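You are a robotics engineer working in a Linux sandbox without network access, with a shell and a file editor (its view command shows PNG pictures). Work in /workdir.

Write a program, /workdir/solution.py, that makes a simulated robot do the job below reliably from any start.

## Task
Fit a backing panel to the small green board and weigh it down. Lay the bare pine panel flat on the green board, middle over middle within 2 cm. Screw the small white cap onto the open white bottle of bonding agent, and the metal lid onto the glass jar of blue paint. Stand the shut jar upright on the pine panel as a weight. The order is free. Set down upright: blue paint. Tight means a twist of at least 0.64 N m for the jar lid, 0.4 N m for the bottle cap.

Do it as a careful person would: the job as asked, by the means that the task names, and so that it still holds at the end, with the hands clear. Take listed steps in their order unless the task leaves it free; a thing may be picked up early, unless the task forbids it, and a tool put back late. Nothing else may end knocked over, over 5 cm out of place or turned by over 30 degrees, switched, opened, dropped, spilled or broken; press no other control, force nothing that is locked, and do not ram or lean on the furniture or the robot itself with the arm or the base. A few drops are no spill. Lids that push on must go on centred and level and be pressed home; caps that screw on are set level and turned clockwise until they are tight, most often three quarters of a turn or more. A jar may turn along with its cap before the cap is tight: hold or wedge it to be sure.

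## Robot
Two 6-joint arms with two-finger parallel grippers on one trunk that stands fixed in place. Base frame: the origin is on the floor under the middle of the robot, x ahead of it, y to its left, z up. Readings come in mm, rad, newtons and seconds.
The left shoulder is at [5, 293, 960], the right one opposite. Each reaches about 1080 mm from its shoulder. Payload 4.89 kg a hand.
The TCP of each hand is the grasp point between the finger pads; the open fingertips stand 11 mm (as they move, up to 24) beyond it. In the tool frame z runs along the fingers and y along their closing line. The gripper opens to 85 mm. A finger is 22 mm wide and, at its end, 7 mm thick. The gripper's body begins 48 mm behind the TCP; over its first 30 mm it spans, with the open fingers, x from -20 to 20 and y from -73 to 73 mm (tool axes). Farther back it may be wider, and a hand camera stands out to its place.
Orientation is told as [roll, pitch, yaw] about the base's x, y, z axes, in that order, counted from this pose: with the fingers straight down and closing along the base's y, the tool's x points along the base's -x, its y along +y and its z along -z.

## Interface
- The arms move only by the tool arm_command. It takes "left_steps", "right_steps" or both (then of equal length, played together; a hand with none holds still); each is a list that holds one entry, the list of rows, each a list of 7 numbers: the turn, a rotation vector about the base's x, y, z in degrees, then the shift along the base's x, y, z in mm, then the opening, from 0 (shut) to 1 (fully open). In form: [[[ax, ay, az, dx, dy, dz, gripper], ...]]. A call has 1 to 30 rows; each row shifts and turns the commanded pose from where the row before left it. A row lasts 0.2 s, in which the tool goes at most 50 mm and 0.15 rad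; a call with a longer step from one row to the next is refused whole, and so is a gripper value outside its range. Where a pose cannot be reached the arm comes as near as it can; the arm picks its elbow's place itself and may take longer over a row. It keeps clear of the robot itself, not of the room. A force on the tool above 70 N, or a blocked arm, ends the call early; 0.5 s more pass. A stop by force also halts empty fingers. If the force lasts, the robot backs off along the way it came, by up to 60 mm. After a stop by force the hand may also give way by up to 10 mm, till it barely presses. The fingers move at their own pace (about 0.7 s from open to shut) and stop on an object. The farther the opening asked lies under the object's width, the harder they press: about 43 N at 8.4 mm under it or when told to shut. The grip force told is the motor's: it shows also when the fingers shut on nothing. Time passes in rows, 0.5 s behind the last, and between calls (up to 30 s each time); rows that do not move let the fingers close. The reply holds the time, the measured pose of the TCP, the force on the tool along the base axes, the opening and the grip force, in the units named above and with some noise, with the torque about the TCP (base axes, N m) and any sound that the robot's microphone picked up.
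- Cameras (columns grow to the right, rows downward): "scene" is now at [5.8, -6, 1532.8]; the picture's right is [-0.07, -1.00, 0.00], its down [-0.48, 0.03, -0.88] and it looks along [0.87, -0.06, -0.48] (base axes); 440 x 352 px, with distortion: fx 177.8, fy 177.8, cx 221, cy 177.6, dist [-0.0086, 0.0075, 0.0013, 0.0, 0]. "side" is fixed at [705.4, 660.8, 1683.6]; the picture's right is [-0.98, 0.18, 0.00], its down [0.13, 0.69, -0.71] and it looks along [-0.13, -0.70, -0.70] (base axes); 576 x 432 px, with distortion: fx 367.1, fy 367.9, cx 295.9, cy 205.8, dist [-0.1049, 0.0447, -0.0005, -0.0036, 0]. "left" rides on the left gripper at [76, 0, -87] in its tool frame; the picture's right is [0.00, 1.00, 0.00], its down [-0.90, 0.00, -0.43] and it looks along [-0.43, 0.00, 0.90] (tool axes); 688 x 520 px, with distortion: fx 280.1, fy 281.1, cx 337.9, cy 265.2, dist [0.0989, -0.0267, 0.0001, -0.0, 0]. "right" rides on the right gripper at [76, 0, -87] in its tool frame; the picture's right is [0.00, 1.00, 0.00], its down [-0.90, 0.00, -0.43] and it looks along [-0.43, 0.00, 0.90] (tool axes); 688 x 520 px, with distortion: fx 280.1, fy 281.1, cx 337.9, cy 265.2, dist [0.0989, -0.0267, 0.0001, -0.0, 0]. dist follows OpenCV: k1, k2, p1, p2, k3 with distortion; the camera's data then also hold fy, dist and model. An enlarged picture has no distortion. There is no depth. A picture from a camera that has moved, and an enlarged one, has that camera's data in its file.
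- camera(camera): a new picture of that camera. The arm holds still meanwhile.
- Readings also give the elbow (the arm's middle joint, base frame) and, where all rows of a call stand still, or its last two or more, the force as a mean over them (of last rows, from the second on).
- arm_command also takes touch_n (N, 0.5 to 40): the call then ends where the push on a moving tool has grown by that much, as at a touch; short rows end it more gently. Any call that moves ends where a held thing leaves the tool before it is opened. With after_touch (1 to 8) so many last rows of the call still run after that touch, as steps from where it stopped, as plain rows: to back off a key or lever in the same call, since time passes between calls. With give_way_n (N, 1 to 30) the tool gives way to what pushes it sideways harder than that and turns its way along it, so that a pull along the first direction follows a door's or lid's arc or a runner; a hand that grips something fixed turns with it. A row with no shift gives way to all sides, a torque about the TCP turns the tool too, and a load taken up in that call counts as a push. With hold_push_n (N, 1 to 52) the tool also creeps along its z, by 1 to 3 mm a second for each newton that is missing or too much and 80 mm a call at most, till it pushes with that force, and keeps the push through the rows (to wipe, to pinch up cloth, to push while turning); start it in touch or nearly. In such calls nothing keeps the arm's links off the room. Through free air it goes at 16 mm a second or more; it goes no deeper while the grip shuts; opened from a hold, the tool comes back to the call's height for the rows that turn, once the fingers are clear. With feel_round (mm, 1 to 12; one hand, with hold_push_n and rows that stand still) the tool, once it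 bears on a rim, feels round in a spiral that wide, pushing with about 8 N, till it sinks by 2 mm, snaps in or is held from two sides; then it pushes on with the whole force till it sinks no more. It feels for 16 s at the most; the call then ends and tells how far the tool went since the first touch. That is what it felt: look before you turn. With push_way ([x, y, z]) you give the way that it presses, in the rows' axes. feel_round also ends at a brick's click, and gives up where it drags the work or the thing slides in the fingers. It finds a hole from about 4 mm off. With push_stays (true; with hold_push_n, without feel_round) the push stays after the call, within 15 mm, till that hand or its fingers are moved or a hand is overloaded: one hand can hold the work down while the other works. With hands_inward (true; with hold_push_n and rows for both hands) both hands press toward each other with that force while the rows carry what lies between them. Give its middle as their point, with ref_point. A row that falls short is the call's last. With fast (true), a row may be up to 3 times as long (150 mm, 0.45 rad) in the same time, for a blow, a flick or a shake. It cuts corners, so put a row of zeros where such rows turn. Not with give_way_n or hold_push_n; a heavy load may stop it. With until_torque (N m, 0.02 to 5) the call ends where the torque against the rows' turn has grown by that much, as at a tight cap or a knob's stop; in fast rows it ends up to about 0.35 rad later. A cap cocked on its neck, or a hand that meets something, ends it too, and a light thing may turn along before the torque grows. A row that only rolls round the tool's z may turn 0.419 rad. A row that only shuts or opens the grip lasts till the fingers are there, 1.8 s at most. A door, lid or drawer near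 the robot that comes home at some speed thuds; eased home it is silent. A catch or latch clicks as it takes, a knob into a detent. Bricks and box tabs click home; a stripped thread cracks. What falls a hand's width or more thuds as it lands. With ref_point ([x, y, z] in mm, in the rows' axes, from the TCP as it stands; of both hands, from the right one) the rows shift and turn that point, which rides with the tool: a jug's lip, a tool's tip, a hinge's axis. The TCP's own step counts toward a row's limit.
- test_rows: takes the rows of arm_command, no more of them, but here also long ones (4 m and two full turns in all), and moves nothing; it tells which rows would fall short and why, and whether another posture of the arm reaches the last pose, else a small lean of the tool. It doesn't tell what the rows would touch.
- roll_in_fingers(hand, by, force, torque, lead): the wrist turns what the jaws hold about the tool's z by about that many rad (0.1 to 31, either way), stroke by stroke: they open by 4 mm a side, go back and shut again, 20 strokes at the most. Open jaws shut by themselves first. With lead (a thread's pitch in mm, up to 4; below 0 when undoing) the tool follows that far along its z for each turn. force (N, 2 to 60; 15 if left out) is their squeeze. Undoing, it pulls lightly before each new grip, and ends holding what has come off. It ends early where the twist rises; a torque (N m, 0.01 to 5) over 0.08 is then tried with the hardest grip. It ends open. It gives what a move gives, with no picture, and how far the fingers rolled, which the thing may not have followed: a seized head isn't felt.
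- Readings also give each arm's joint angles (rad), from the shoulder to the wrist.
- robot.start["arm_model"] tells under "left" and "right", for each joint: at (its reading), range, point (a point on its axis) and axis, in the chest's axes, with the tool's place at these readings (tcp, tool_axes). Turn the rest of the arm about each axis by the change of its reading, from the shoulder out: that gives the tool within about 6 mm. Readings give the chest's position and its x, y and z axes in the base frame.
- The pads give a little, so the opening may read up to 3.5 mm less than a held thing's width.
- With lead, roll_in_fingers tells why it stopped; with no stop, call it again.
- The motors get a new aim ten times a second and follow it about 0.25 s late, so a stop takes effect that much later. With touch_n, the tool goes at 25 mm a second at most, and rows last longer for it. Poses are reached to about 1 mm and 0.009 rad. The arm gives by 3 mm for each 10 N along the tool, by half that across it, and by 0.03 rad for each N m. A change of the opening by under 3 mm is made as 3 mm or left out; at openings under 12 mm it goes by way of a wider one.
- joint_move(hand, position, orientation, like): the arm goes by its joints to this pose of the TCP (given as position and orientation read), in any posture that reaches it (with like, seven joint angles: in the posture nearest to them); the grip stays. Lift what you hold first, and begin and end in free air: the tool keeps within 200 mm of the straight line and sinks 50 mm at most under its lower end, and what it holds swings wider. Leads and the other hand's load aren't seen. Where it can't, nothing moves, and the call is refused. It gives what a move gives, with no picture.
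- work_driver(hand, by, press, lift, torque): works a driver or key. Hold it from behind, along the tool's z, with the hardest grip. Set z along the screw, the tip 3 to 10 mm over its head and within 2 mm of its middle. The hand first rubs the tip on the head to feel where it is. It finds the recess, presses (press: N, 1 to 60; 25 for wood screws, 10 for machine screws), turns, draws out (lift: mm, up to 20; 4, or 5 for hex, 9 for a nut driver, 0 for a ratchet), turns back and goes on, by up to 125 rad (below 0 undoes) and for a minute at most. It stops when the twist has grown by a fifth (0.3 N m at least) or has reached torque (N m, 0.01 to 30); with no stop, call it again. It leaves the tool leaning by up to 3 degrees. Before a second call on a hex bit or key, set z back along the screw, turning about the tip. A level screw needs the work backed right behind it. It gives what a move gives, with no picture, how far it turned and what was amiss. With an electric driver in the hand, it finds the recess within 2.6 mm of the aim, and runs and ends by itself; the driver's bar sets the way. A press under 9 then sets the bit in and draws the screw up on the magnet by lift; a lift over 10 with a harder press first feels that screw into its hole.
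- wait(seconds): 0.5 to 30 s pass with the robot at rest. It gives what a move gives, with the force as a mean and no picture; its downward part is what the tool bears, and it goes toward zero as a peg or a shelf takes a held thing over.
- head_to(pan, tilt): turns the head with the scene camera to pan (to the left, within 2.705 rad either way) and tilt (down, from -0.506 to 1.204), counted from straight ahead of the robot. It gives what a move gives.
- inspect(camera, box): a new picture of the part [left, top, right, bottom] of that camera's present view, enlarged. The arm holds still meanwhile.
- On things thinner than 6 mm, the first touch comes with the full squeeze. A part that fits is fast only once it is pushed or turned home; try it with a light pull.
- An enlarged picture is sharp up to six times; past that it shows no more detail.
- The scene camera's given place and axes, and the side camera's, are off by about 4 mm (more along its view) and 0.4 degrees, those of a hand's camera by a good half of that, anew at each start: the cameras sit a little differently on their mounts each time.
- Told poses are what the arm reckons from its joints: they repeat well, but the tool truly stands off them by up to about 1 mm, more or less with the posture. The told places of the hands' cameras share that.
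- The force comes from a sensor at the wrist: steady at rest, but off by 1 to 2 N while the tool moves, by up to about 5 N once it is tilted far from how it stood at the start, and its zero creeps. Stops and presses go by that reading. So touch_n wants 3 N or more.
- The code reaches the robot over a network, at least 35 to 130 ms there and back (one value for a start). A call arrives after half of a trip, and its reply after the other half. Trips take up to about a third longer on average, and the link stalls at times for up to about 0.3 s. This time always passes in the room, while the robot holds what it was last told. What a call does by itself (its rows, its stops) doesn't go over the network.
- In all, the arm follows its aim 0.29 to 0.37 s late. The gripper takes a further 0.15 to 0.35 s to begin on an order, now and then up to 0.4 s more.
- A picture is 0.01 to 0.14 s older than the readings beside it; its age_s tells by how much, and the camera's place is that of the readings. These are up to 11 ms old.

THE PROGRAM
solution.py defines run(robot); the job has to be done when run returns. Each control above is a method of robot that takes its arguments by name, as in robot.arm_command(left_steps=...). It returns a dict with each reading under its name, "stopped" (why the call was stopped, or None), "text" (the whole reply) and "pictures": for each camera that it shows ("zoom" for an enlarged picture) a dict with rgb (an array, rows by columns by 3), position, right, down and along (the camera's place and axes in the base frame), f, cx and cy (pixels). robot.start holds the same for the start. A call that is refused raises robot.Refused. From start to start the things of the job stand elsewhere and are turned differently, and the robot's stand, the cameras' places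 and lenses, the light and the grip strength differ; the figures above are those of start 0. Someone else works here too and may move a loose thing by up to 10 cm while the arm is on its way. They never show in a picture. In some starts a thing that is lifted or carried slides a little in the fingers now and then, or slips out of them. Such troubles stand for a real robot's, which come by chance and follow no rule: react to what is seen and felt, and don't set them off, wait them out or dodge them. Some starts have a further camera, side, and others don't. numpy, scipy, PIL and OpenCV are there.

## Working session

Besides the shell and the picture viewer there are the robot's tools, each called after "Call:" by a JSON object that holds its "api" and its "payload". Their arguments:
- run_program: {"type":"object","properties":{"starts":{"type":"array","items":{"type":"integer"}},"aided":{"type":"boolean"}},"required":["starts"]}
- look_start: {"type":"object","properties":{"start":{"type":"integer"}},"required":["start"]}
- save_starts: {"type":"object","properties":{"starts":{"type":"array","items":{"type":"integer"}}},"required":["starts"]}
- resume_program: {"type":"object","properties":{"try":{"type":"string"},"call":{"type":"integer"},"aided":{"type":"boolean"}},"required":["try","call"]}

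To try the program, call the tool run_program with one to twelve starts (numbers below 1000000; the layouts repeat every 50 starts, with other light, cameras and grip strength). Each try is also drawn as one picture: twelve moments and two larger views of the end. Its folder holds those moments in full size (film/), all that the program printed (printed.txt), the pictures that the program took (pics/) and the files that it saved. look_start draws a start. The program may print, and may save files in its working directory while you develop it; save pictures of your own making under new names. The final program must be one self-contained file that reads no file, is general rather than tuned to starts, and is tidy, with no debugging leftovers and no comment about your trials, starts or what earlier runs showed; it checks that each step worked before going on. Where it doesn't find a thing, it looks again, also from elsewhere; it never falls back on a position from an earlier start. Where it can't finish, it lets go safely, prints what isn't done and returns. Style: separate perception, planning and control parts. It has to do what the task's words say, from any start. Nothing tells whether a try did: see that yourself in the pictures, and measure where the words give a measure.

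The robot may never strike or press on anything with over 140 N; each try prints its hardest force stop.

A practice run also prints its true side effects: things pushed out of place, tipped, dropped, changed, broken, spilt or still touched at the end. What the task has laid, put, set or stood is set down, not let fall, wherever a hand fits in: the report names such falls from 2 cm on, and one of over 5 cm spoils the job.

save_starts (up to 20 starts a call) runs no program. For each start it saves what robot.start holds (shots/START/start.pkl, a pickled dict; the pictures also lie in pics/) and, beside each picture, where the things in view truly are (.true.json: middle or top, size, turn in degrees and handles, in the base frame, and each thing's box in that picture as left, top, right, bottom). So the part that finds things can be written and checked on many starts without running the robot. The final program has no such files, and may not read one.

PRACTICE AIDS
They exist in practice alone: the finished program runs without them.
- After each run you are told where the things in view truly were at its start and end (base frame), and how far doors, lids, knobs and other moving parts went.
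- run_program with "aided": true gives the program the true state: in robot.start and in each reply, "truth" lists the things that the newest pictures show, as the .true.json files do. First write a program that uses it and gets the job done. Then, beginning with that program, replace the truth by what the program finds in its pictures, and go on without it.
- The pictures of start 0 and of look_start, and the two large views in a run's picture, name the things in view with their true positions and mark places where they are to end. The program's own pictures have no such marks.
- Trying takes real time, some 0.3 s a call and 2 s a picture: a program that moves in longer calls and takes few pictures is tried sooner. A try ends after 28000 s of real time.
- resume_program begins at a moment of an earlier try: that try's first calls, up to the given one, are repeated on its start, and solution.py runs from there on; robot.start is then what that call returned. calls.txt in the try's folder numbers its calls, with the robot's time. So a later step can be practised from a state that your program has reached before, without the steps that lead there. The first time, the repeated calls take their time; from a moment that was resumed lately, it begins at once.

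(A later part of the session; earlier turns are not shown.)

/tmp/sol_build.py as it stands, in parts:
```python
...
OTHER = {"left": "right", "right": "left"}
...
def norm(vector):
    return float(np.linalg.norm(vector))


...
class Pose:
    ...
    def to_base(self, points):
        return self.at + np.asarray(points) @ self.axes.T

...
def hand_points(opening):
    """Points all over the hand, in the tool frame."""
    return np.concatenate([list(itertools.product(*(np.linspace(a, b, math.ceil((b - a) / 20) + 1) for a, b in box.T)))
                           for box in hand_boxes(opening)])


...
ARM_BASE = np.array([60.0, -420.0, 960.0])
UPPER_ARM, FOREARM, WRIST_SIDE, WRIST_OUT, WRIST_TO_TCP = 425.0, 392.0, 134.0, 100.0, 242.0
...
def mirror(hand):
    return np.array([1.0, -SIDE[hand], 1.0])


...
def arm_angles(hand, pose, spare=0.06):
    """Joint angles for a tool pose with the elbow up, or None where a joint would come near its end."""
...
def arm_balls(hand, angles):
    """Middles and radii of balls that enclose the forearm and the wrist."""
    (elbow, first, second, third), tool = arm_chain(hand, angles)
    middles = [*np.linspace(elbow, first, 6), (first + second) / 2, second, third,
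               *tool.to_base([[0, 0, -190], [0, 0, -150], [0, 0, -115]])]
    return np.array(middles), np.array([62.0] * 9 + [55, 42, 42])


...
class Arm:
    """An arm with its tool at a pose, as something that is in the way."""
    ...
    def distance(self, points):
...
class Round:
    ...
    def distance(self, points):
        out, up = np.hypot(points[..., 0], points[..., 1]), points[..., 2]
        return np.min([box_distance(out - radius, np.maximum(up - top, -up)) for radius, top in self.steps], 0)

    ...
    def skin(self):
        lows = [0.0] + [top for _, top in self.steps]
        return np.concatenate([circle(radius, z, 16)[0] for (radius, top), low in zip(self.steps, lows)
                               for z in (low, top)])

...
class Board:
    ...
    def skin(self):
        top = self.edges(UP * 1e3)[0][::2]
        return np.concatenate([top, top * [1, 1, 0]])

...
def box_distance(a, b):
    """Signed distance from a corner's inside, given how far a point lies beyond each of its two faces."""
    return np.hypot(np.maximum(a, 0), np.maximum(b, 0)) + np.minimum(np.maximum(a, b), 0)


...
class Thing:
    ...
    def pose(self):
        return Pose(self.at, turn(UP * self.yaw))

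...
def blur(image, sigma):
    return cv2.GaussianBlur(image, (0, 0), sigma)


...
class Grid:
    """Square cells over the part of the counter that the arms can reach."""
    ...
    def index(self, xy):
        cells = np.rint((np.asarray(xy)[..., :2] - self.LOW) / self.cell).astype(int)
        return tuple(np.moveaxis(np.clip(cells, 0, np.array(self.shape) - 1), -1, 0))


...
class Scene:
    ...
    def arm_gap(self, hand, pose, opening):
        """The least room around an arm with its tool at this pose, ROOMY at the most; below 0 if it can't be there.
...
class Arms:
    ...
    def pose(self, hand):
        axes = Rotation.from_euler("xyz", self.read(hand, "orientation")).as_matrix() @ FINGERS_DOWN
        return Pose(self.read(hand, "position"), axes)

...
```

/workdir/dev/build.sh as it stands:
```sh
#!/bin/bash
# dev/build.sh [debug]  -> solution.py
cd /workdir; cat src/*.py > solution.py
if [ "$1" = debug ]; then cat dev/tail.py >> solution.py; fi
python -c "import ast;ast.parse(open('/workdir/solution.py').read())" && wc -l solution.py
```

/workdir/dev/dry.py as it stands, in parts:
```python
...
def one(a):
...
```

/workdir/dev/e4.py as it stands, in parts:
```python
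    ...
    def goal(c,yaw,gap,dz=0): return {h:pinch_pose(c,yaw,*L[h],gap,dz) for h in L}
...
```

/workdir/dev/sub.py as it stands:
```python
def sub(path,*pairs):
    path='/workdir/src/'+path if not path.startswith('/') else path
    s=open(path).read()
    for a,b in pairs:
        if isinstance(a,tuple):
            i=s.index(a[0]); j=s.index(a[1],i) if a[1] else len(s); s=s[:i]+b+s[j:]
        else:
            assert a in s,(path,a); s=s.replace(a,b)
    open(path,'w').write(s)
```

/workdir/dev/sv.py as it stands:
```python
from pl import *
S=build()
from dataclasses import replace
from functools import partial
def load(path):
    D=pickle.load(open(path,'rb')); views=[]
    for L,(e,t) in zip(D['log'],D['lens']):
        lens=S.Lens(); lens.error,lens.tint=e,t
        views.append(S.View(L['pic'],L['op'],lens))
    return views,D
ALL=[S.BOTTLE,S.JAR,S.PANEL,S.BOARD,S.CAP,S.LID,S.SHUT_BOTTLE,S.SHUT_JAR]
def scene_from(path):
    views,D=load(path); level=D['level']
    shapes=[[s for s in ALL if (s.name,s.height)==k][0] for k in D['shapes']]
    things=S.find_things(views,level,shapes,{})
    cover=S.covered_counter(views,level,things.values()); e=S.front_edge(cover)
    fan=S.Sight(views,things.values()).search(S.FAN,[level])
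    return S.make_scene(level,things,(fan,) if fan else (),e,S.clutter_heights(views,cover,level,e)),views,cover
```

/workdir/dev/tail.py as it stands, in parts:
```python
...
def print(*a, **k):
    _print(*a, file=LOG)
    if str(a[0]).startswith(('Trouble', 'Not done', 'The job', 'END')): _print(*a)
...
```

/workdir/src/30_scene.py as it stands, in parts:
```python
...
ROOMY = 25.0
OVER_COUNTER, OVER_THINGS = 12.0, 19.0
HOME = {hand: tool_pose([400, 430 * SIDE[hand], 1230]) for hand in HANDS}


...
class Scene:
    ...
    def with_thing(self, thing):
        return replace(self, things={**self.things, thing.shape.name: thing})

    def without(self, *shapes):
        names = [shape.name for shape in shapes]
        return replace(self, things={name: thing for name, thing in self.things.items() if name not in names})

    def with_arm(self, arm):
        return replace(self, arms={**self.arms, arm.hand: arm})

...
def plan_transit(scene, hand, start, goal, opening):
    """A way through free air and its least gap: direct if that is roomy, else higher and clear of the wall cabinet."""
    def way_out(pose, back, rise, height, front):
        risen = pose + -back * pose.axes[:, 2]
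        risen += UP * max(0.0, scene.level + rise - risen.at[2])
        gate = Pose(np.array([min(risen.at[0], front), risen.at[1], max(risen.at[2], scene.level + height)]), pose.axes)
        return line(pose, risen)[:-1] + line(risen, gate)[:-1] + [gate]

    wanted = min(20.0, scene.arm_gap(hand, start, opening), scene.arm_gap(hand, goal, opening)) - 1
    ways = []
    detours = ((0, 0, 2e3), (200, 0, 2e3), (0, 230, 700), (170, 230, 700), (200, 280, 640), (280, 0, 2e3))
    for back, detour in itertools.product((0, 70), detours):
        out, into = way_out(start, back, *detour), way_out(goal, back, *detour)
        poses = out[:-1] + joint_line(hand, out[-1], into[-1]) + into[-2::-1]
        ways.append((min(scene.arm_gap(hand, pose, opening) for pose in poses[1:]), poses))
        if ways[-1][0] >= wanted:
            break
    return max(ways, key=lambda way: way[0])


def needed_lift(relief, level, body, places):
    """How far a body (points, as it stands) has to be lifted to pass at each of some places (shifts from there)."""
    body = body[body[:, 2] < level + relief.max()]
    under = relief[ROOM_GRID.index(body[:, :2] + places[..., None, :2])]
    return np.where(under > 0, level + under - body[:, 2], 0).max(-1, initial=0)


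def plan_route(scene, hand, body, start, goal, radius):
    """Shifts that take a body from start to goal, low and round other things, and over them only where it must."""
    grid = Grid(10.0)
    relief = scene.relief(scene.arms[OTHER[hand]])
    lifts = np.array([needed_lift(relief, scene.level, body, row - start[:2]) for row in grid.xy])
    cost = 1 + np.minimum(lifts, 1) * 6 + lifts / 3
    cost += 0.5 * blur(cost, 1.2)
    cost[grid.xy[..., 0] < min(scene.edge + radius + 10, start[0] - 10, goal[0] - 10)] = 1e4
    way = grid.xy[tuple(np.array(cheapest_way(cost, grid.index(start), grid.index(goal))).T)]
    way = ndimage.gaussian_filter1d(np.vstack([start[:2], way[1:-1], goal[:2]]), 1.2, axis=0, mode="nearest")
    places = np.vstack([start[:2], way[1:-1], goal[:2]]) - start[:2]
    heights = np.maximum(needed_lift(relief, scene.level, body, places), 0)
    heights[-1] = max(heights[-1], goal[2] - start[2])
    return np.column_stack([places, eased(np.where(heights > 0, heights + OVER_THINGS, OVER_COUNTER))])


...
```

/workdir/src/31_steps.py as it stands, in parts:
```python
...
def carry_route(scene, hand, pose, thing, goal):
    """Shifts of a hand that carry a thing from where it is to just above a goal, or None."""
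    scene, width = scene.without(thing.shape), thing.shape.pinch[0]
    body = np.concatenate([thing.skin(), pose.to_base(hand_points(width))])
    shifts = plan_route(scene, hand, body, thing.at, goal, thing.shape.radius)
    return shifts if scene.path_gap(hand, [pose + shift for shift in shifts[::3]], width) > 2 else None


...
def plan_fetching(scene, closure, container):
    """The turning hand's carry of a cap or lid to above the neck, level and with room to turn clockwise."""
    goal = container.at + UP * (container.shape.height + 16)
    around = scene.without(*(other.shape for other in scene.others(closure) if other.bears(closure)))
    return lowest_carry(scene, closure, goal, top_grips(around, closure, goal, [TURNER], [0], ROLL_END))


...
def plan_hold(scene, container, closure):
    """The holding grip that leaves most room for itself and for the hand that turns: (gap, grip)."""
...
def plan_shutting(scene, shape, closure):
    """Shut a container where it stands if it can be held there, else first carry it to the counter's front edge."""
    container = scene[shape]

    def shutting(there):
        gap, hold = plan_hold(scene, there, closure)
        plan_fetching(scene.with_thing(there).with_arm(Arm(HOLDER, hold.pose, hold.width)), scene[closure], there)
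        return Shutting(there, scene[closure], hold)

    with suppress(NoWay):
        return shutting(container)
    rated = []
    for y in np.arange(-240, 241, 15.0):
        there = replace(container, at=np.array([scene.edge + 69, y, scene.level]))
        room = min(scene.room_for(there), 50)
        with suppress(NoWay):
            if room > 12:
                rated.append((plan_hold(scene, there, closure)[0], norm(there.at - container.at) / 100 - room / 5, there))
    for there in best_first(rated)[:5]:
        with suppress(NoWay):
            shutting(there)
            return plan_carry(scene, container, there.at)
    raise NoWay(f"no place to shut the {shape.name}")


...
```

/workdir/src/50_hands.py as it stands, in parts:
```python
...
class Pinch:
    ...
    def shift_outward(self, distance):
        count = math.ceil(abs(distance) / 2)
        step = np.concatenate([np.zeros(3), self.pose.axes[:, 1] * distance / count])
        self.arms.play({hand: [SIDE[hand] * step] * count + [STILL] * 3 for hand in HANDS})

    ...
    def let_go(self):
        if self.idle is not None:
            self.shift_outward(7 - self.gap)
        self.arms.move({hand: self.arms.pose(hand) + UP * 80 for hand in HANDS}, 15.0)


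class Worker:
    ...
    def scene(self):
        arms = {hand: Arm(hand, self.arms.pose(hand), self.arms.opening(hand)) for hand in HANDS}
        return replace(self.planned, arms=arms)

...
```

View /workdir/runs/031_start57/film/01_39s.png

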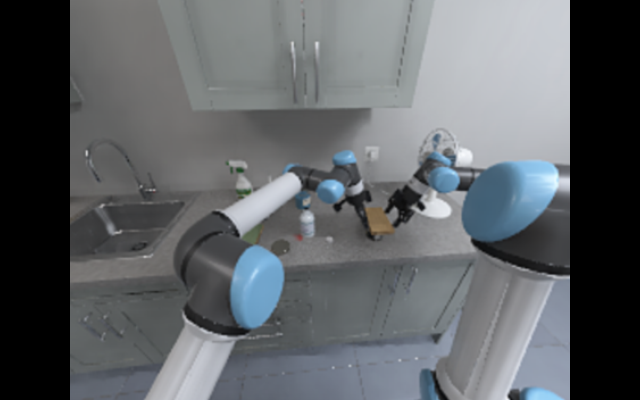

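```bash
cd /workdir; grep -n "#2[6-9] \|#3[0-9] \|under\|track" runs/031_start57/log.txt | head -24 | cut -c1-260; ls runs/031_start57/pics | sed -n 20,50p | grep png; python - <<'E'
import pickle
D=pickle.load(open('/workdir/runs/031_start57/031_look.pkl','rb'))
print(D['truth']['sponge'])
import cv2,numpy as np
cv2.imwrite('/tmp/a.png',np.hstack([L['pic']['rgb'][...,::-1] for L in D['log']]))
E
```

```text
15:  track pine panel moved [ 0.03 -0.36  0.  ] support 0.72 err [ 0.35 -0.4   0.57] dyaw -0.3
16:  track pine panel moved [-1.66 -2.43  0.  ] support 0.72 err [ 0.34 -0.43  0.57] dyaw -0.4
29:  track green board moved [0.61 0.42 0.  ] support 0.70 err [ 1.18 -0.13  1.45] dyaw 0.8
30:  track green board moved [ 0.11 -0.08  0.  ] support 0.70 err [ 1.11 -0.08  1.45] dyaw 0.8
31:   #28 t53 l11 [706.7, 300.4, 956.8] F[0.5, 8.7, -1.8] M0.05 op85.3 g0.2 q-1.86 r11 [692.1, 184.1, 954.1] F[-0.1, -9.7, -1.4] M0.07 op85.3 g0.9 q-0.88   
33:   #29 t55 l13 [706.5, 301.1, 948.7] F[1.3, 1.2, -1.2] M-0.03 op85.3 g0.0 q-1.86 r13 [691.8, 184.7, 946.9] F[0.6, -3.5, -1.1] M0.04 op85.3 g0.7 q-0.88 {'touch_n': 4} stopped in row 9 (right hand): the force on the tool changed by as much as was asked; the c
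34:  under [ -0.11   0.08 -19.  ] err [1.   0.   1.45] dyaw 0.8
35:   #32 t58 l9 [707.3, 310.4, 949.3] F[0.2, -1.1, -0.7] M0.0 op85.3 g0.0 q-1.88 r9 [689.7, 176.5, 947.9] F[0.8, -0.4, -0.9] M0.05 op85.3 g0.1 q-0.89   
36:   #33 t60 l7 [707.3, 310.7, 1029.4] F[-0.1, -1.2, -1.3] M0.03 op85.3 g0.0 q-1.88 r7 [690.1, 176.5, 1027.3] F[0.6, -0.9, -0.6] M0.02 op85.3 g0.0 q-0.89   
37:   #34 t64 l15 [400.6, 430.4, 1229.1] F[0.8, -0.3, -1.0] M-0.01 op85.3 g0.1 q-0.44   
38:   #35 t70 r26 [400.2, -430.2, 1230.1] F[0.8, 0.5, -0.2] M0.0 op85.3 g0.1 q-0.44   
39:   #36 t72 l6 [600.1, 339.2, 1229.5] F[0.2, -1.6, 0.4] M0.08 op85.3 g0.1 q-0.11 r6 [600.4, -340.3, 1229.7] F[-0.3, -0.1, 0.7] M0.0 op85.3 g0.0 q-0.11   
40:   #39 t74 l6 [619.3, 135.1, 1229.9] F[0.1, -1.4, -0.5] M0.07 op85.3 g0.0 q0.28 r6 [620.0, -134.5, 1229.8] F[-0.5, 0.6, 0.8] M-0.01 op85.3 g0.1 q0.28   
52:  track paint jar moved [1.53 2.85 0.  ] support 0.61 err [1.43 0.24 1.45]
53:  track paint jar moved [-0.57  0.56  0.  ] support 0.61 err [1.43 0.56 1.45]
54:  track paint jar moved [-10.71  -2.46   0.  ] support 0.36 err [21.29  6.54  1.45]
82:  track paint jar moved [ 0.2  -0.53  0.  ] support 0.77 err [ 1.65 -0.24  1.45]
83:  track paint jar moved [-10.48 -13.82   0.  ] support 0.71 err [3.52 7.18 1.45]
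108:  track paint jar moved [-0.31  0.18  0.  ] support 0.76 err [0.62 0.51 1.45]
109:  track paint jar moved [-11.32   4.53   0.  ] support 0.76 err [0.68 0.53 1.45]
135:  track paint jar moved [-0.29  0.18  0.  ] support 0.79 err [0.73 0.09 1.45]
136:  track paint jar moved [-12.58  -9.58   0.  ] support 0.58 err [10.42  3.42  1.45]
164:  track paint jar moved [-0.09  0.55  0.  ] support 0.80 err [1.28 1.01 1.45]
165:  track paint jar moved [-11.74 -11.71   0.  ] support 0.58 err [10.26  3.29  1.45]
010_right.png
016_left.png
017_right.png
033_left.png
034_right.png
038_left.png
039_right.png
048_left.png
049_right.png
051_left.png
052_right.png
055_left.png
056_right.png
061_right.png
080_left.png
081_right.png
{'name': 'sponge', 'centre': [658.0, 370.0, 926.0], 'corners': [[680.0, 320.0, 913.0], [695.0, 409.0, 913.0], [636.0, 419.0, 927.0], [621.0, 331.0, 939.0]], 'top_z': 942.0}
```

View /tmp/a.png

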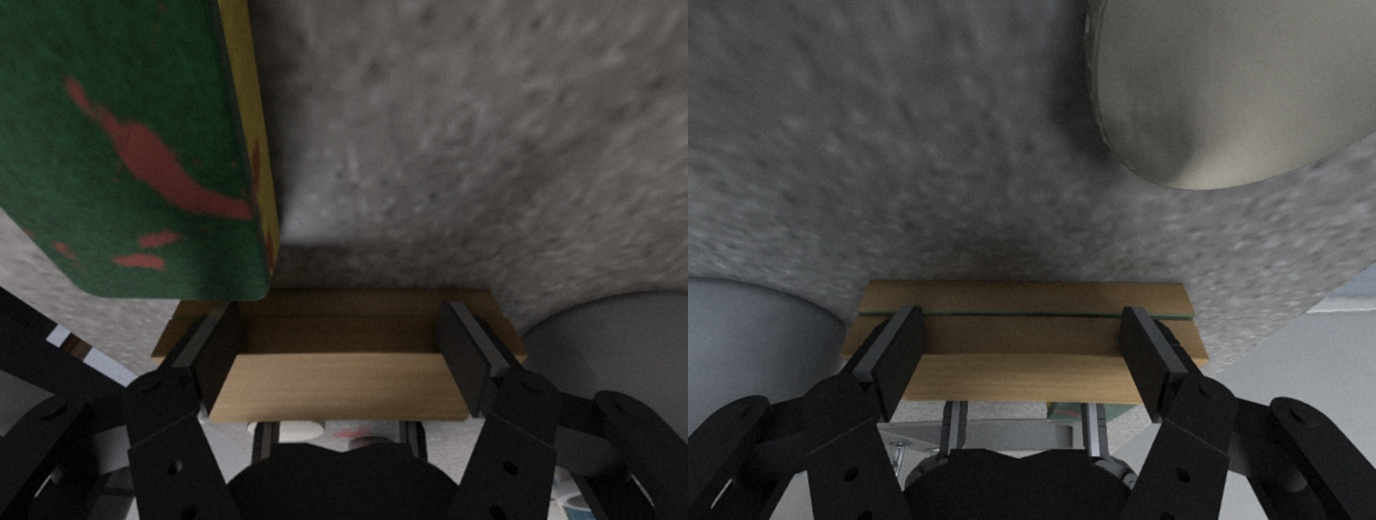

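```bash
cd /workdir/dev; python - <<'E'
from sub import sub
sub('30_scene.py',
(('def plan_route(','    way = grid.xy[tuple'),'''def plan_route(scene, hand, pose, thing, goal):
    """Shifts that take a hand with a thing to a goal: low, round other things, and over them only where it must."""
    grid, start = Grid(10.0), thing.at
    body = np.concatenate([thing.skin(), pose.to_base(hand_points(thing.shape.pinch[0]))])
    relief = scene.relief(scene.arms[OTHER[hand]])
    lifts = np.array([needed_lift(relief, scene.level, body, row - start[:2]) for row in grid.xy])
    cost = 1 + np.minimum(lifts, 1) * 6 + lifts / 3
    cost += 0.5 * blur(cost, 1.2)
    cost[grid.xy[..., 0] < min(scene.edge + thing.shape.radius + 10, start[0] - 10, goal[0] - 10)] = 1e4
    wrist = pose.to_base([0, 0, -WRIST_TO_TCP]) - ARM_BASE * mirror(hand)
    stretch = np.linalg.norm(grid.xy + (wrist - start)[:2], axis=2)
    cost[stretch > max(EASY_STRETCH, stretch[grid.index(start)], stretch[grid.index(goal)]) + 5] = 1e4
'''),
('OVER_COUNTER, OVER_THINGS = 12.0, 19.0\n','OVER_COUNTER, OVER_THINGS = 12.0, 19.0\nEASY_STRETCH = 800.0    # how far from its base an arm takes its wrist in any posture\n'))
sub('31_steps.py',
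('''    scene, width = scene.without(thing.shape), thing.shape.pinch[0]
    body = np.concatenate([thing.skin(), pose.to_base(hand_points(width))])
    shifts = plan_route(scene, hand, body, thing.at, goal, thing.shape.radius)
''','''    scene, width = scene.without(thing.shape), thing.shape.pinch[0]
    shifts = plan_route(scene, hand, pose, thing, goal)
'''),
('''            if room > 12:
''','''            if room > 12 and norm(there.at - container.at) > 25:
'''))
sub('50_hands.py',('self.shift_outward(7 - self.gap)','self.shift_outward(4 - self.gap)'))
E
cat > q8.py <<'E'
from sv import *
sc=scene_from('/workdir/runs/031_start57/069_survey.pkl')[0]
j=sc[S.JAR]
for dy in (-3,0,3):
  for dx in (-2,0,2):
    t=replace(j,at=j.at+[dx,dy,0])
    try:
        g,h=S.plan_hold(sc,t,S.LID); r='hold %.1f'%g
        S.plan_fetching(sc.with_thing(t).with_arm(S.Arm(S.HOLDER,h.pose,h.width)),sc[S.LID],t); r+=' ok'
    except S.NoWay as e: r=str(e)
    print(dx,dy,r)
E
python q8.py; ls /tmp/*.log /tmp/dry* 2>/dev/null; grep -h "TIGHT" /tmp/dry*.txt /tmp/dry*.log 2>/dev/null | head -20
```

```text
-2 -3 hold 25.0 ok
0 -3 hold 25.0 ok
2 -3 hold 25.0 ok
-2 0 hold 25.0 ok
0 0 hold 25.0 ok
2 0 hold 25.0 ok
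-2 3 hold 25.0 ok
0 3 hold 25.0 ok
2 3 hold 25.0 ok
/tmp/dry1.txt
2 2 [green board [698. 326.]] jar shut tle shut tle lay0 <TIGHT HOME> jar tle   12
20 2 [jar lid [670. 119.]] lay0 <TIGHT HOME> jar shut jar tle shut tle   34
17 4 [green board [695. 295.]] jar shut tle shut tle lay0 <TIGHT HOME> jar tle   19
21 4 [green board [684. 320.]] lay0 <TIGHT HOME> jar shut jar tle shut tle   16
20 4 [paint jar [898.  24.]] lay0 <TIGHT HOME> jar shut jar tle shut tle   17
2 5 [green board [672. 336.]] jar shut tle shut tle lay0 <TIGHT HOME> jar tle   27
2 6 [green board [701. 316.]] jar shut tle shut tle lay0 <TIGHT HOME> jar   19
9 6 [bottle cap [608. -76.]] lay0 <TIGHT HOME> jar shut jar tle shut tle   8
4 6 [green board [690. 352.]] lay0 <TIGHT HOME> jar shut jar tle shut tle   16
21 6 [green board [717. 331.]] lay0 <TIGHT HOME> jar shut jar tle shut tle   19
2 7 [green board [670. 339.]] lay0 <TIGHT HOME> jar shut jar tle shut tle   15
20 7 [bottle cap [615. -21.]] lay0 <TIGHT HOME> jar shut jar tle shut tle   9
9 8 [bottle [843. -84.]] lay0 <TIGHT HOME> jar shut jar tle shut tle   9
27 8 [green board [697. 292.]] lay0 <TIGHT HOME> jar shut jar shut   6
9 10 [jar lid [687. 168.]] lay0 <TIGHT HOME> jar shut jar tle shut tle   10
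20 10 [bottle cap [700. -24.]] lay0 <TIGHT HOME> jar shut jar tle shut tle   10
21 10 [green board [695. 347.]] lay0 <TIGHT HOME> jar shut jar tle shut tle   13
20 11 [paint jar [869.  43.]] lay0 <TIGHT HOME> jar shut jar tle shut tle   9
```

```bash
cd /workdir/dev; cat > q9.py <<'E'
import sys
from dry import *
orig=S.plan_transit
def pt(scene,hand,start,goal,opening):
    gap,poses=orig(scene,hand,start,goal,opening)
    if gap<3:
        gaps=[scene.arm_gap(hand,p,opening) for p in poses]; k=int(np.argmin(gaps))
        print('  tight',hand,round(gap,1),k,len(poses),'start',start.at.round(),'at',poses[k].at.round(),'gap0',round(gaps[0],1),'goalgap',round(gaps[-1],1),'angles',np.round(TRUE_IK(hand,poses[k],spare=-1),2) if TRUE_IK(hand,poses[k],spare=-1) is not None else None)
        p=poses[k]; ang=S.arm_angles(hand,p)
        if ang is not None:
            m,r=S.arm_balls(hand,ang); pts=np.concatenate([p.to_base(S.hand_points(opening)),m]); rr=np.concatenate([np.zeros(len(pts)-len(r)),r])
            print('    ',{n:round(float((t.distance(pts)-rr).min()),1) for n,t in [*scene.things.items(),('fan',scene.fixtures[0]),*[(h,a) for h,a in scene.arms.items() if h!=hand]]}, 'cab',(S.box_distance(S.CABINET_FRONT-pts[:,0],S.CABINET_UNDERSIDE-pts[:,2])-rr).min().round(1))
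    return gap,poses
S.plan_transit=pt
for a in sys.argv[1:]:
    print(a, one(tuple(map(int,a.split(',')))))
E
OMP_NUM_THREADS=1 timeout 550 python q9.py 2,2 20,2 9,6 21,4 27,8 28,8 2>&1 | cut -c1-260
```

```text
  tight right -28.4 8 29 start [ 706.  267. 1024.] at [ 760.   -4. 1161.] gap0 25.0 goalgap 25.0 angles [ 0.28  0.69  0.66  1.5   1.25 -0.91]
     {'bottle': 146.4, 'paint jar': 163.9, 'pine panel': 330.3, 'green board': 342.7, 'stand': 227.3, 'fan': 207.3, 'left': 429.6} cab -28.4
2 2 [green board [698. 326.]] jar shut tle shut tle lay0 <TIGHT HOME> jar tle   13
2,2 odd
  tight right -12.7 7 29 start [ 702.  241. 1028.] at [ 748.    8. 1147.] gap0 25.0 goalgap 25.0 angles [ 0.32  0.69  0.68  1.52  1.35 -0.83]
     {'bottle': 159.8, 'paint jar': 174.3, 'pine panel': 288.6, 'green board': 301.6, 'bottle cap': 220.2, 'jar lid': 219.5, 'stand': 241.7, 'fan': 268.7, 'left': 412.3} cab -12.7
20 2 [jar lid [670. 119.]] lay0 <TIGHT HOME> jar shut jar tle shut tle   10
20,2 odd
  tight right -24.7 6 27 start [ 708.  222. 1028.] at [ 750.   13. 1141.] gap0 25.0 goalgap 25.0 angles [ 0.32  0.74  0.6   1.44  1.32 -1.01]
     {'bottle': 158.5, 'paint jar': 140.9, 'pine panel': 269.8, 'green board': 283.3, 'bottle cap': 233.0, 'jar lid': 231.4, 'stand': 238.2, 'fan': 264.4, 'left': 416.5} cab -24.7
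9 6 [bottle cap [608. -76.]] lay0 <TIGHT HOME> jar shut jar tle shut tle   8
9,6 odd
  tight right -5.1 7 29 start [ 684.  261. 1027.] at [ 741.   24. 1146.] gap0 25.0 goalgap 25.0 angles [ 0.35  0.69  0.68  1.52  1.36 -0.81]
     {'bottle': 173.5, 'paint jar': 131.2, 'pine panel': 292.3, 'green board': 305.1, 'bottle cap': 213.2, 'jar lid': 248.3, 'stand': 228.7, 'fan': 242.2, 'left': 395.9} cab -5.1
21 4 [green board [684. 320.]] lay0 <TIGHT HOME> jar shut jar tle shut tle   10
21,4 odd
  tight right -2.3 8 34 start [ 697.  234. 1029.] at [ 733.   44. 1178.] gap0 25.0 goalgap 25.0 angles [ 0.37  0.74  0.51  1.41  1.33 -0.89]
     {'bottle': 177.6, 'paint jar': 148.8, 'pine panel': 284.2, 'green board': 299.4, 'bottle cap': 255.6, 'jar lid': 251.1, 'stand': 281.7, 'fan': 305.3, 'left': 374.2} cab -2.3
27 8 [green board [697. 292.]] lay0 <TIGHT HOME> jar shut jar shut   6
27,8 odd
  tight right -2.3 15 21 start [ 400. -430. 1230.] at [ 686. -183. 1122.] gap0 25.0 goalgap 25.0 angles [ 0.05  0.48  1.01  1.28  1.27 -1.76]
     {'bottle': 394.1, 'paint jar': 243.9, 'pine panel': 204.2, 'green board': 435.8, 'stand': 109.0, 'fan': 128.5, 'left': 243.6} cab -2.3
  tight right -2.3 15 21 start [ 400. -430. 1230.] at [ 686. -183. 1122.] gap0 25.0 goalgap 25.0 angles [ 0.05  0.48  1.01  1.28  1.27 -1.76]
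     {'bottle': 394.1, 'paint jar': 243.9, 'pine panel': 204.2, 'green board': 435.8, 'stand': 109.0, 'fan': 128.5, 'left': 243.6} cab -2.3
  tight right -2.3 15 21 start [ 400. -430. 1230.] at [ 686. -183. 1122.] gap0 25.0 goalgap 25.0 angles [ 0.05  0.48  1.01  1.28  1.27 -1.76]
     {'bottle': 394.1, 'paint jar': 243.9, 'pine panel': 204.2, 'green board': 435.8, 'stand': 109.0, 'fan': 128.5, 'left': 243.6} cab -2.3
  tight right -2.3 15 21 start [ 400. -430. 1230.] at [ 686. -183. 1122.] gap0 25.0 goalgap 25.0 angles [ 0.05  0.48  1.01  1.28  1.27 -1.76]
     {'bottle': 394.1, 'paint jar': 243.9, 'pine panel': 204.2, 'green board': 435.8, 'stand': 109.0, 'fan': 128.5, 'left': 243.6} cab -2.3
  tight right -2.3 15 21 start [ 400. -430. 1230.] at [ 686. -183. 1122.] gap0 25.0 goalgap 25.0 angles [ 0.05  0.48  1.01  1.28  1.27 -1.76]
     {'bottle': 394.1, 'paint jar': 243.9, 'pine panel': 204.2, 'green board': 435.8, 'stand': 109.0, 'fan': 128.5, 'left': 243.6} cab -2.3
  tight right -2.3 15 21 start [ 400. -430. 1230.] at [ 686. -183. 1122.] gap0 25.0 goalgap 25.0 angles [ 0.05  0.48  1.01  1.28  1.27 -1.76]
     {'bottle': 394.1, 'paint jar': 243.9, 'pine panel': 204.2, 'green board': 435.8, 'stand': 109.0, 'fan': 128.5, 'left': 243.6} cab -2.3
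28 8 [green board [735. 322.]] jar shut tle shut jar via lay0 <no clear way for the right hand> lay0 <no clear way for the right hand> lay0 <no clear way for the right hand> lay0 <no clear way for the right hand> lay0 <no clear way for the right hand> lay0 <no
28,8 fail
```

```bash
cd /workdir/dev; python - <<'E'
from sub import sub
sub('30_scene.py',
('''    detours = ((0, 0, 2e3), (200, 0, 2e3), (0, 230, 700), (170, 230, 700), (200, 280, 640), (280, 0, 2e3))
    for back, detour in itertools.product((0, 70), detours):
''','''    for back, detour in itertools.product((0, 70), DETOURS):
'''),
('''HOME = {hand''','''# For a way through free air: the height to rise to first, and the height and greatest x at which to pass.
DETOURS = ((0, 0, 2e3), (200, 0, 2e3), (0, 230, 700), (170, 230, 700), (200, 280, 640), (170, 190, 580), (200, 250, 520),
           (280, 0, 2e3))
HOME = {hand'''))
E
OMP_NUM_THREADS=1 timeout 550 python q9.py 2,2 20,2 9,6 21,4 27,8 28,8 17,4 2,5 4,6 2>&1 | cut -c1-260
```

```text
  tight right -28.4 8 29 start [ 706.  267. 1024.] at [ 760.   -4. 1161.] gap0 25.0 goalgap 25.0 angles [ 0.28  0.69  0.66  1.5   1.25 -0.91]
     {'bottle': 146.4, 'paint jar': 163.9, 'pine panel': 330.3, 'green board': 342.7, 'stand': 227.3, 'fan': 207.3, 'left': 429.6} cab -28.4
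2 2 [green board [698. 326.]] jar shut tle shut tle lay0 <TIGHT HOME> jar tle   13
2,2 odd
  tight right -12.7 7 29 start [ 702.  241. 1028.] at [ 748.    8. 1147.] gap0 25.0 goalgap 25.0 angles [ 0.32  0.69  0.68  1.52  1.35 -0.83]
     {'bottle': 159.8, 'paint jar': 174.3, 'pine panel': 288.6, 'green board': 301.6, 'bottle cap': 220.2, 'jar lid': 219.5, 'stand': 241.7, 'fan': 268.7, 'left': 412.3} cab -12.7
20 2 [jar lid [670. 119.]] lay0 <TIGHT HOME> jar shut jar tle shut tle   10
20,2 odd
  tight right -24.7 6 27 start [ 708.  222. 1028.] at [ 750.   13. 1141.] gap0 25.0 goalgap 25.0 angles [ 0.32  0.74  0.6   1.44  1.32 -1.01]
     {'bottle': 158.5, 'paint jar': 140.9, 'pine panel': 269.8, 'green board': 283.3, 'bottle cap': 233.0, 'jar lid': 231.4, 'stand': 238.2, 'fan': 264.4, 'left': 416.5} cab -24.7
9 6 [bottle cap [608. -76.]] lay0 <TIGHT HOME> jar shut jar tle shut tle   7
9,6 odd
  tight right -5.1 7 29 start [ 684.  261. 1027.] at [ 741.   24. 1146.] gap0 25.0 goalgap 25.0 angles [ 0.35  0.69  0.68  1.52  1.36 -0.81]
     {'bottle': 173.5, 'paint jar': 131.2, 'pine panel': 292.3, 'green board': 305.1, 'bottle cap': 213.2, 'jar lid': 248.3, 'stand': 228.7, 'fan': 242.2, 'left': 395.9} cab -5.1
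21 4 [green board [684. 320.]] lay0 <TIGHT HOME> jar shut jar tle shut tle   9
21,4 odd
27,8 ok
28 8 [green board [735. 322.]] jar shut tle shut jar via lay0 jar tle   13
28,8 odd
17,4 ok
2,5 ok
4,6 ok
```

```bash
cd /workdir/dev; cat > q10.py <<'E'
import sys, itertools
from dry import *
orig=S.plan_transit
def pt(scene,hand,start,goal,opening):
    gap,poses=orig(scene,hand,start,goal,opening)
    if gap<3:
        print('start',start.at.round(),S.arm_angles(hand,start).round(2))
        D=S.DETOURS
        for d in D:
            S.DETOURS=(d,); gap,poses=orig(scene,hand,start,goal,opening)
            gaps=[scene.arm_gap(hand,p,opening) for p in poses]; k=int(np.argmin(gaps))
            a=TRUE_IK(hand,poses[k],spare=-1)
            print('  ',d,round(gap,1),k,len(poses),poses[k].at.round(),None if a is None else a.round(2))
        S.DETOURS=D; raise SystemExit
    return gap,poses
S.plan_transit=pt
for a in sys.argv[1:]:
    try: print(a, one(tuple(map(int,a.split(',')))))
    except SystemExit: pass
E
OMP_NUM_THREADS=1 timeout 550 python q10.py 2,2 20,2 9,6 21,4 2>&1 | cut -c1-260
```

```text
start [ 706.  267. 1024.] [ 0.56  1.12  0.27  1.6   1.13 -1.1 ]
   (0, 0, 2000.0) -28.4 8 29 [ 760.   -4. 1161.] [ 0.28  0.69  0.66  1.5   1.25 -0.91]
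   (200, 0, 2000.0) -99.0 1 30 [ 706.  267. 1053.] None
   (0, 230, 700) -99.0 1 31 [ 704.  267. 1053.] None
   (170, 230, 700) -99.0 1 32 [ 706.  267. 1052.] None
   (200, 280, 640) -99.0 1 33 [ 706.  267. 1053.] None
   (170, 190, 580) -99.0 1 35 [ 706.  267. 1052.] None
   (200, 250, 520) -99.0 1 36 [ 706.  267. 1053.] None
   (280, 0, 2000.0) -99.0 1 33 [ 706.  267. 1052.] None
start [ 702.  241. 1028.] [ 0.58  1.05  0.35  1.6   1.28 -0.97]
   (0, 0, 2000.0) -12.7 7 29 [ 748.    8. 1147.] [ 0.32  0.69  0.68  1.52  1.35 -0.83]
   (200, 0, 2000.0) -99.0 1 29 [ 702.  241. 1056.] [ 0.58  1.11  0.17  1.47  1.28 -0.97]
   (0, 230, 700) -99.0 1 30 [ 701.  241. 1056.] [ 0.58  1.11  0.17  1.47  1.28 -0.97]
   (170, 230, 700) -99.0 1 31 [ 702.  241. 1054.] [ 0.58  1.1   0.18  1.48  1.28 -0.97]
   (200, 280, 640) -99.0 1 32 [ 702.  241. 1056.] [ 0.58  1.11  0.17  1.47  1.28 -0.97]
   (170, 190, 580) -99.0 1 33 [ 702.  241. 1054.] [ 0.58  1.1   0.18  1.48  1.28 -0.97]
   (200, 250, 520) -99.0 1 36 [ 702.  241. 1056.] [ 0.58  1.11  0.17  1.47  1.28 -0.97]
   (280, 0, 2000.0) -99.0 1 32 [ 702.  241. 1055.] [ 0.58  1.11  0.18  1.48  1.28 -0.97]
start [ 708.  222. 1028.] [ 0.55  1.08  0.28  1.49  1.25 -1.18]
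   (0, 0, 2000.0) -24.7 6 27 [ 750.   13. 1141.] [ 0.32  0.74  0.6   1.44  1.32 -1.01]
   (200, 0, 2000.0) -99.0 1 29 [ 708.  222. 1055.] None
   (0, 230, 700) -99.0 1 30 [ 706.  222. 1056.] None
   (170, 230, 700) -99.0 1 31 [ 708.  222. 1054.] None
   (200, 280, 640) -99.0 1 32 [ 708.  222. 1055.] None
   (170, 190, 580) -99.0 1 33 [ 708.  222. 1054.] None
   (200, 250, 520) -99.0 1 34 [ 708.  222. 1055.] None
   (280, 0, 2000.0) -99.0 1 32 [ 708.  222. 1055.] None
start [ 684.  261. 1027.] [ 0.61  1.06  0.35  1.61  1.29 -0.93]
   (0, 0, 2000.0) -5.1 7 29 [ 741.   24. 1146.] [ 0.35  0.69  0.68  1.52  1.36 -0.81]
   (200, 0, 2000.0) -99.0 1 30 [ 684.  261. 1054.] [ 0.61  1.11  0.16  1.48  1.29 -0.93]
   (0, 230, 700) -99.0 1 31 [ 684.  261. 1055.] [ 0.61  1.12  0.16  1.48  1.29 -0.93]
   (170, 230, 700) -99.0 1 31 [ 684.  261. 1053.] [ 0.61  1.11  0.18  1.49  1.29 -0.93]
   (200, 280, 640) -99.0 1 33 [ 684.  261. 1054.] [ 0.61  1.11  0.16  1.48  1.29 -0.93]
   (170, 190, 580) -99.0 1 34 [ 684.  261. 1053.] [ 0.61  1.11  0.18  1.49  1.29 -0.93]
   (200, 250, 520) -99.0 1 36 [ 684.  261. 1054.] [ 0.61  1.11  0.16  1.48  1.29 -0.93]
   (280, 0, 2000.0) -99.0 1 32 [ 684.  261. 1054.] [ 0.61  1.11  0.17  1.49  1.29 -0.93]
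```

```bash
cd /workdir/dev; python - <<'E'
from sub import sub
sub('30_scene.py',
('''    def way_out(pose, back, rise, height, front):
        risen = pose + -back * pose.axes[:, 2]
''','''    def way_out(pose, back, inward, rise, height, front):
        out = (pose.at - ARM_BASE * mirror(hand)) * [1, 1, 0]
        risen = pose + (-back * pose.axes[:, 2] - inward * out / norm(out))
'''),
('''    for back, detour in itertools.product((0, 70), DETOURS):
        out, into = way_out(start, back, *detour), way_out(goal, back, *detour)
''','''    for (back, inward), detour in itertools.product(((0, 0), (70, 0), (0, 90)), DETOURS):
        out, into = way_out(start, back, inward, *detour), way_out(goal, back, inward, *detour)
'''))
E
OMP_NUM_THREADS=1 timeout 550 python q10.py 2,2 20,2 9,6 21,4 2>&1 | cut -c1-260
```

```text
2,2 ok
20,2 ok
9,6 ok
21,4 ok
```

```bash
cd /workdir/dev; rm -f /tmp/scenes.pkl; (OMP_NUM_THREADS=1 nohup python dry.py 12 18 > /tmp/dry2.txt 2>&1 &); cd ..; grep -H "^Trouble" runs/0[12]*/log.txt runs/03*/log.txt 2>/dev/null | sed 's/runs.//; s/.log.txt:Trouble://' | cut -c1-120 | tail -70; grep -l "TILT" runs/*/log.txt
```

```text
014_start105 nothing was felt where a thing was to be set down
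014_start105 nothing was felt where a thing was to be set down
014_start105 nothing was felt where a thing was to be set down
014_start105 nothing was felt where a thing was to be set down
014_start107 nothing was felt where a thing was to be set down
014_start107 nothing was felt where a thing was to be set down
014_start107 no clear way for the left hand
014_start107 no clear way for the left hand
014_start107 the green board is not where it was expected
014_start107 the green board is not where it was expected
014_start108 nothing was felt where a thing was to be set down
014_start108 nothing was felt where a thing was to be set down
014_start108 no clear way for the right hand
014_start108 the green board is not where it was expected
014_start109 stopped in row 8 (left hand): the held thing left the tool; the commanded pose is now the measured one
014_start109 stopped in row 21 (left hand): the held thing left the tool; the commanded pose is now the measured one
014_start109 stopped in row 8 (right hand): the held thing left the tool; the commanded pose is now the measured one
014_start113 the green board is not where it was expected
014_start113 nothing was felt where a thing was to be set down
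014_start113 the green board is not where it was expected
014_start113 the green board is not where it was expected
018_start151 stopped in row 10 (left hand): the held thing left the tool; the commanded pose is now the measured one
019_start154 FAULT after set_on
019_start154 FAULT after run_down
019_start154 FAULT after set_on
019_start154 FAULT after run_down
020_start24 stopped in row 14 (left hand): the held thing left the tool; the commanded pose is now the measured one
020_start26 stopped in row 11 (right hand): the held thing left the tool; the commanded pose is now the measured one
020_start28 no room to take the panel between the hands
020_start28 no room to take the panel between the hands
020_start28 no room to take the panel between the hands
020_start28 no room to take the panel between the hands
027_start76 stopped in row 12 (left hand): the held thing left the tool; the commanded pose is now the measured one
027_start76 stopped in row 8 (left hand): the held thing left the tool; the commanded pose is now the measured one
028_start101 stopped in row 14 (left hand): the held thing left the tool; the commanded pose is now the measured one
028_start101 stopped in row 18 (right hand): the held thing left the tool; the commanded pose is now the measured one
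028_start128 the green board has been moved
028_start128 no clear way for the right hand
028_start128 no clear way for the right hand
028_start128 no clear way for the right hand
028_start128 no way to put the bottle back
028_start128 no way to put the bottle back
028_start128 no way to put the bottle back
028_start128 no way to put the bottle back
028_start176 the bottle is not between the fingers
028_start201 the jar lid does not sit on the neck
028_start201 the jar lid has jammed before it was down
028_start276 the bottle is not between the fingers
028_start276 the bottle is not between the fingers
028_start276 the bottle is not between the fingers
028_start75 stopped in row 10 (left hand): the held thing left the tool; the commanded pose is now the measured one
031_start178 the green board has been moved
031_start251 stopped in row 10 (left hand): the held thing left the tool; the commanded pose is now the measured one
031_start301 stopped in row 10 (left hand): the held thing left the tool; the commanded pose is now the measured one
runs/028_start201/log.txt
```

```bash
cd /workdir; for d in 014_start109 018_start151 020_start24 020_start26 027_start76 028_start101 028_start75 031_start251 031_start301; do echo "== $d"; grep -E "^STEP|held thing left|truth:" runs/$d/log.txt | grep -B1 -A2 "^ *#.*held thing left" | cut -c1-150; done
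```

```text
== 014_start109
STEP shut paint jar
   #82 t177 l30 [629.2, 149.0, 1060.7] F[0.5, 0.1, 0.4] M-0.01 op41.9 g2.0 q-0.28  stopped in row 8 (left hand): the held thing left the tool; the com
Trouble: stopped in row 8 (left hand): the held thing left the tool; the commanded pose is now the measured one
STEP shut paint jar
   #115 t252 l30 [621.1, 19.6, 1065.9] F[0.1, -0.1, -0.2] M0.01 op63.2 g0.5 q1.15  stopped in row 21 (left hand): the held thing left the tool; the co
      truth: jar lid [629.0, 150.0, 918.0] -> [629.0, 26.0, 917.0] tilt 0
Trouble: stopped in row 21 (left hand): the held thing left the tool; the commanded pose is now the measured one
STEP carry bottle [931.03 -70.66 911.28] -> [612.   135.   910.03] right lean 45
   #141 t307 r26 [843.6, -7.4, 1067.3] F[1.4, -1.9, -1.0] M0.2 op0.0 g25.9 q0.06  stopped in row 8 (right hand): the held thing left the tool; the com
      truth: ent bottle [932.0, -70.0, 977.0] -> [899.0, -49.0, 976.0] tilt 0
Trouble: stopped in row 8 (right hand): the held thing left the tool; the commanded pose is now the measured one
== 018_start151
STEP shut paint jar
   #86 t180 l30 [692.7, 127.6, 948.6] F[3.2, -4.6, 12.4] M-0.01 op24.8 g2.8 q1.03  stopped in row 10 (left hand): the held thing left the tool; the co
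      truth: jar lid [630.0, 200.0, 918.0] -> [677.0, 142.0, 918.0] tilt 0
Trouble: stopped in row 10 (left hand): the held thing left the tool; the commanded pose is now the measured one
== 020_start24
STEP carry paint jar [954.37  72.21 911.23] -> [606.   -45.   911.23] left lean 45
   #54 t111 l30 [816.6, -9.4, 1030.5] F[0.5, -0.4, 0.1] M0.02 op18.1 g0.0 q0.09  stopped in row 14 (left hand): the held thing left the tool; the comm
Trouble: stopped in row 14 (left hand): the held thing left the tool; the commanded pose is now the measured one
STEP carry paint jar [846.4  -62.44 911.23] -> [603.   -45.   911.23] right lean 30
== 020_start26
STEP carry paint jar [746.08  56.09 910.61] -> [607.5  -90.   910.61] right lean 15
   #52 t107 r21 [711.2, -58.1, 1039.2] F[0.5, 0.2, 0.9] M-0.05 op0.0 g21.4 q0.06  stopped in row 11 (right hand): the held thing left the tool; the co
Trouble: stopped in row 11 (right hand): the held thing left the tool; the commanded pose is now the measured one
STEP carry paint jar [731.03 -70.8  910.61] -> [604.5  -90.   910.61] left lean 15
== 027_start76
STEP carry paint jar [746.32  56.28 910.12] -> [606.   -90.   910.12] left lean 15
   #50 t100 l21 [703.5, -62.8, 1031.3] F[-1.4, 0.0, 1.3] M0.03 op64.5 g0.9 q0.23  stopped in row 12 (left hand): the held thing left the tool; the com
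Trouble: stopped in row 12 (left hand): the held thing left the tool; the commanded pose is now the measured one
STEP carry paint jar [722.44 -58.51 910.12] -> [607.5  -90.   910.12] right lean 0
--
STEP carry bottle [859.69 114.46 910.12] -> [606.   135.   910.12] left lean 30
   #170 t350 l23 [787.8, 111.8, 1067.4] F[0.2, -0.3, 0.0] M0.02 op19.5 g0.0 q-0.04  stopped in row 8 (left hand): the held thing left the tool; the co
Trouble: stopped in row 8 (left hand): the held thing left the tool; the commanded pose is now the measured one
STEP carry bottle [845.46 112.53 910.12] -> [606.   120.   910.12] left lean 30
== 028_start101
STEP shut paint jar
   #88 t176 l30 [731.9, 74.5, 940.5] F[-0.4, 1.2, 1.9] M-0.03 op70.5 g1.0 q1.34  stopped in row 14 (left hand): the held thing left the tool; the comm
      truth: jar lid [630.0, 200.0, 918.0] -> [701.0, 104.0, 917.0] tilt 0
Trouble: stopped in row 14 (left hand): the held thing left the tool; the commanded pose is now the measured one
--
STEP carry bottle [607.58 -89.51 909.4 ] -> [ 813.2 -233.8  909.4] right lean 15
   #253 t550 r25 [801.7, -169.4, 1020.5] F[0.2, -0.9, -0.7] M0.02 op54.5 g0.0 q-0.11  stopped in row 18 (right hand): the held thing left the tool; th
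      truth: ent bottle [608.0, -89.0, 977.0] -> [775.0, -170.0, 976.0] tilt 0
      truth: bottle cap [608.0, -89.0, 1040.0] -> [775.0, -170.0, 1040.0] tilt 0
== 028_start75
STEP carry paint jar [894.55  64.06 909.76] -> [609.    30.   909.76] left lean 30
   #53 t107 l24 [789.9, 40.7, 1028.0] F[-0.2, -0.5, -1.3] M0.07 op64.0 g0.0 q0.05  stopped in row 10 (left hand): the held thing left the tool; the co
      truth:  paint jar [894.0, 64.0, 962.0] -> [842.0, 48.0, 961.0] tilt 0
Trouble: stopped in row 10 (left hand): the held thing left the tool; the commanded pose is now the measured one
== 031_start251
STEP carry paint jar [799.63  74.7  910.66] -> [606.   -90.   910.66] left lean 15
   #56 t111 l24 [750.6, -16.7, 1028.6] F[-0.5, 0.3, -0.5] M-0.01 op63.8 g0.0 q-0.13  stopped in row 10 (left hand): the held thing left the tool; the 
      truth:  paint jar [799.0, 75.0, 962.0] -> [786.0, 25.0, 961.0] tilt 0
Trouble: stopped in row 10 (left hand): the held thing left the tool; the commanded pose is now the measured one
== 031_start301
STEP carry paint jar [798.74  74.27 910.66] -> [607.5  -90.   910.66] left lean 15
   #53 t105 l24 [760.5, -14.4, 1029.3] F[1.1, 1.5, 0.2] M-0.05 op64.0 g1.3 q0.14  stopped in row 10 (left hand): the held thing left the tool; the com
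      truth:  paint jar [799.0, 75.0, 962.0] -> [789.0, 33.0, 962.0] tilt 0
Trouble: stopped in row 10 (left hand): the held thing left the tool; the commanded pose is now the measured one
```

```bash
cd /workdir; dev/build.sh debug; sleep 420; cat /tmp/dry2.txt
```

```text
1998 solution.py
28 12 [bottle cap [608.  11.]] jar shut tle shut jar via lay0 jar tle   12
28 13 [jar lid [600. 283.]] jar shut tle shut tle via lay0 jar tle   13
```

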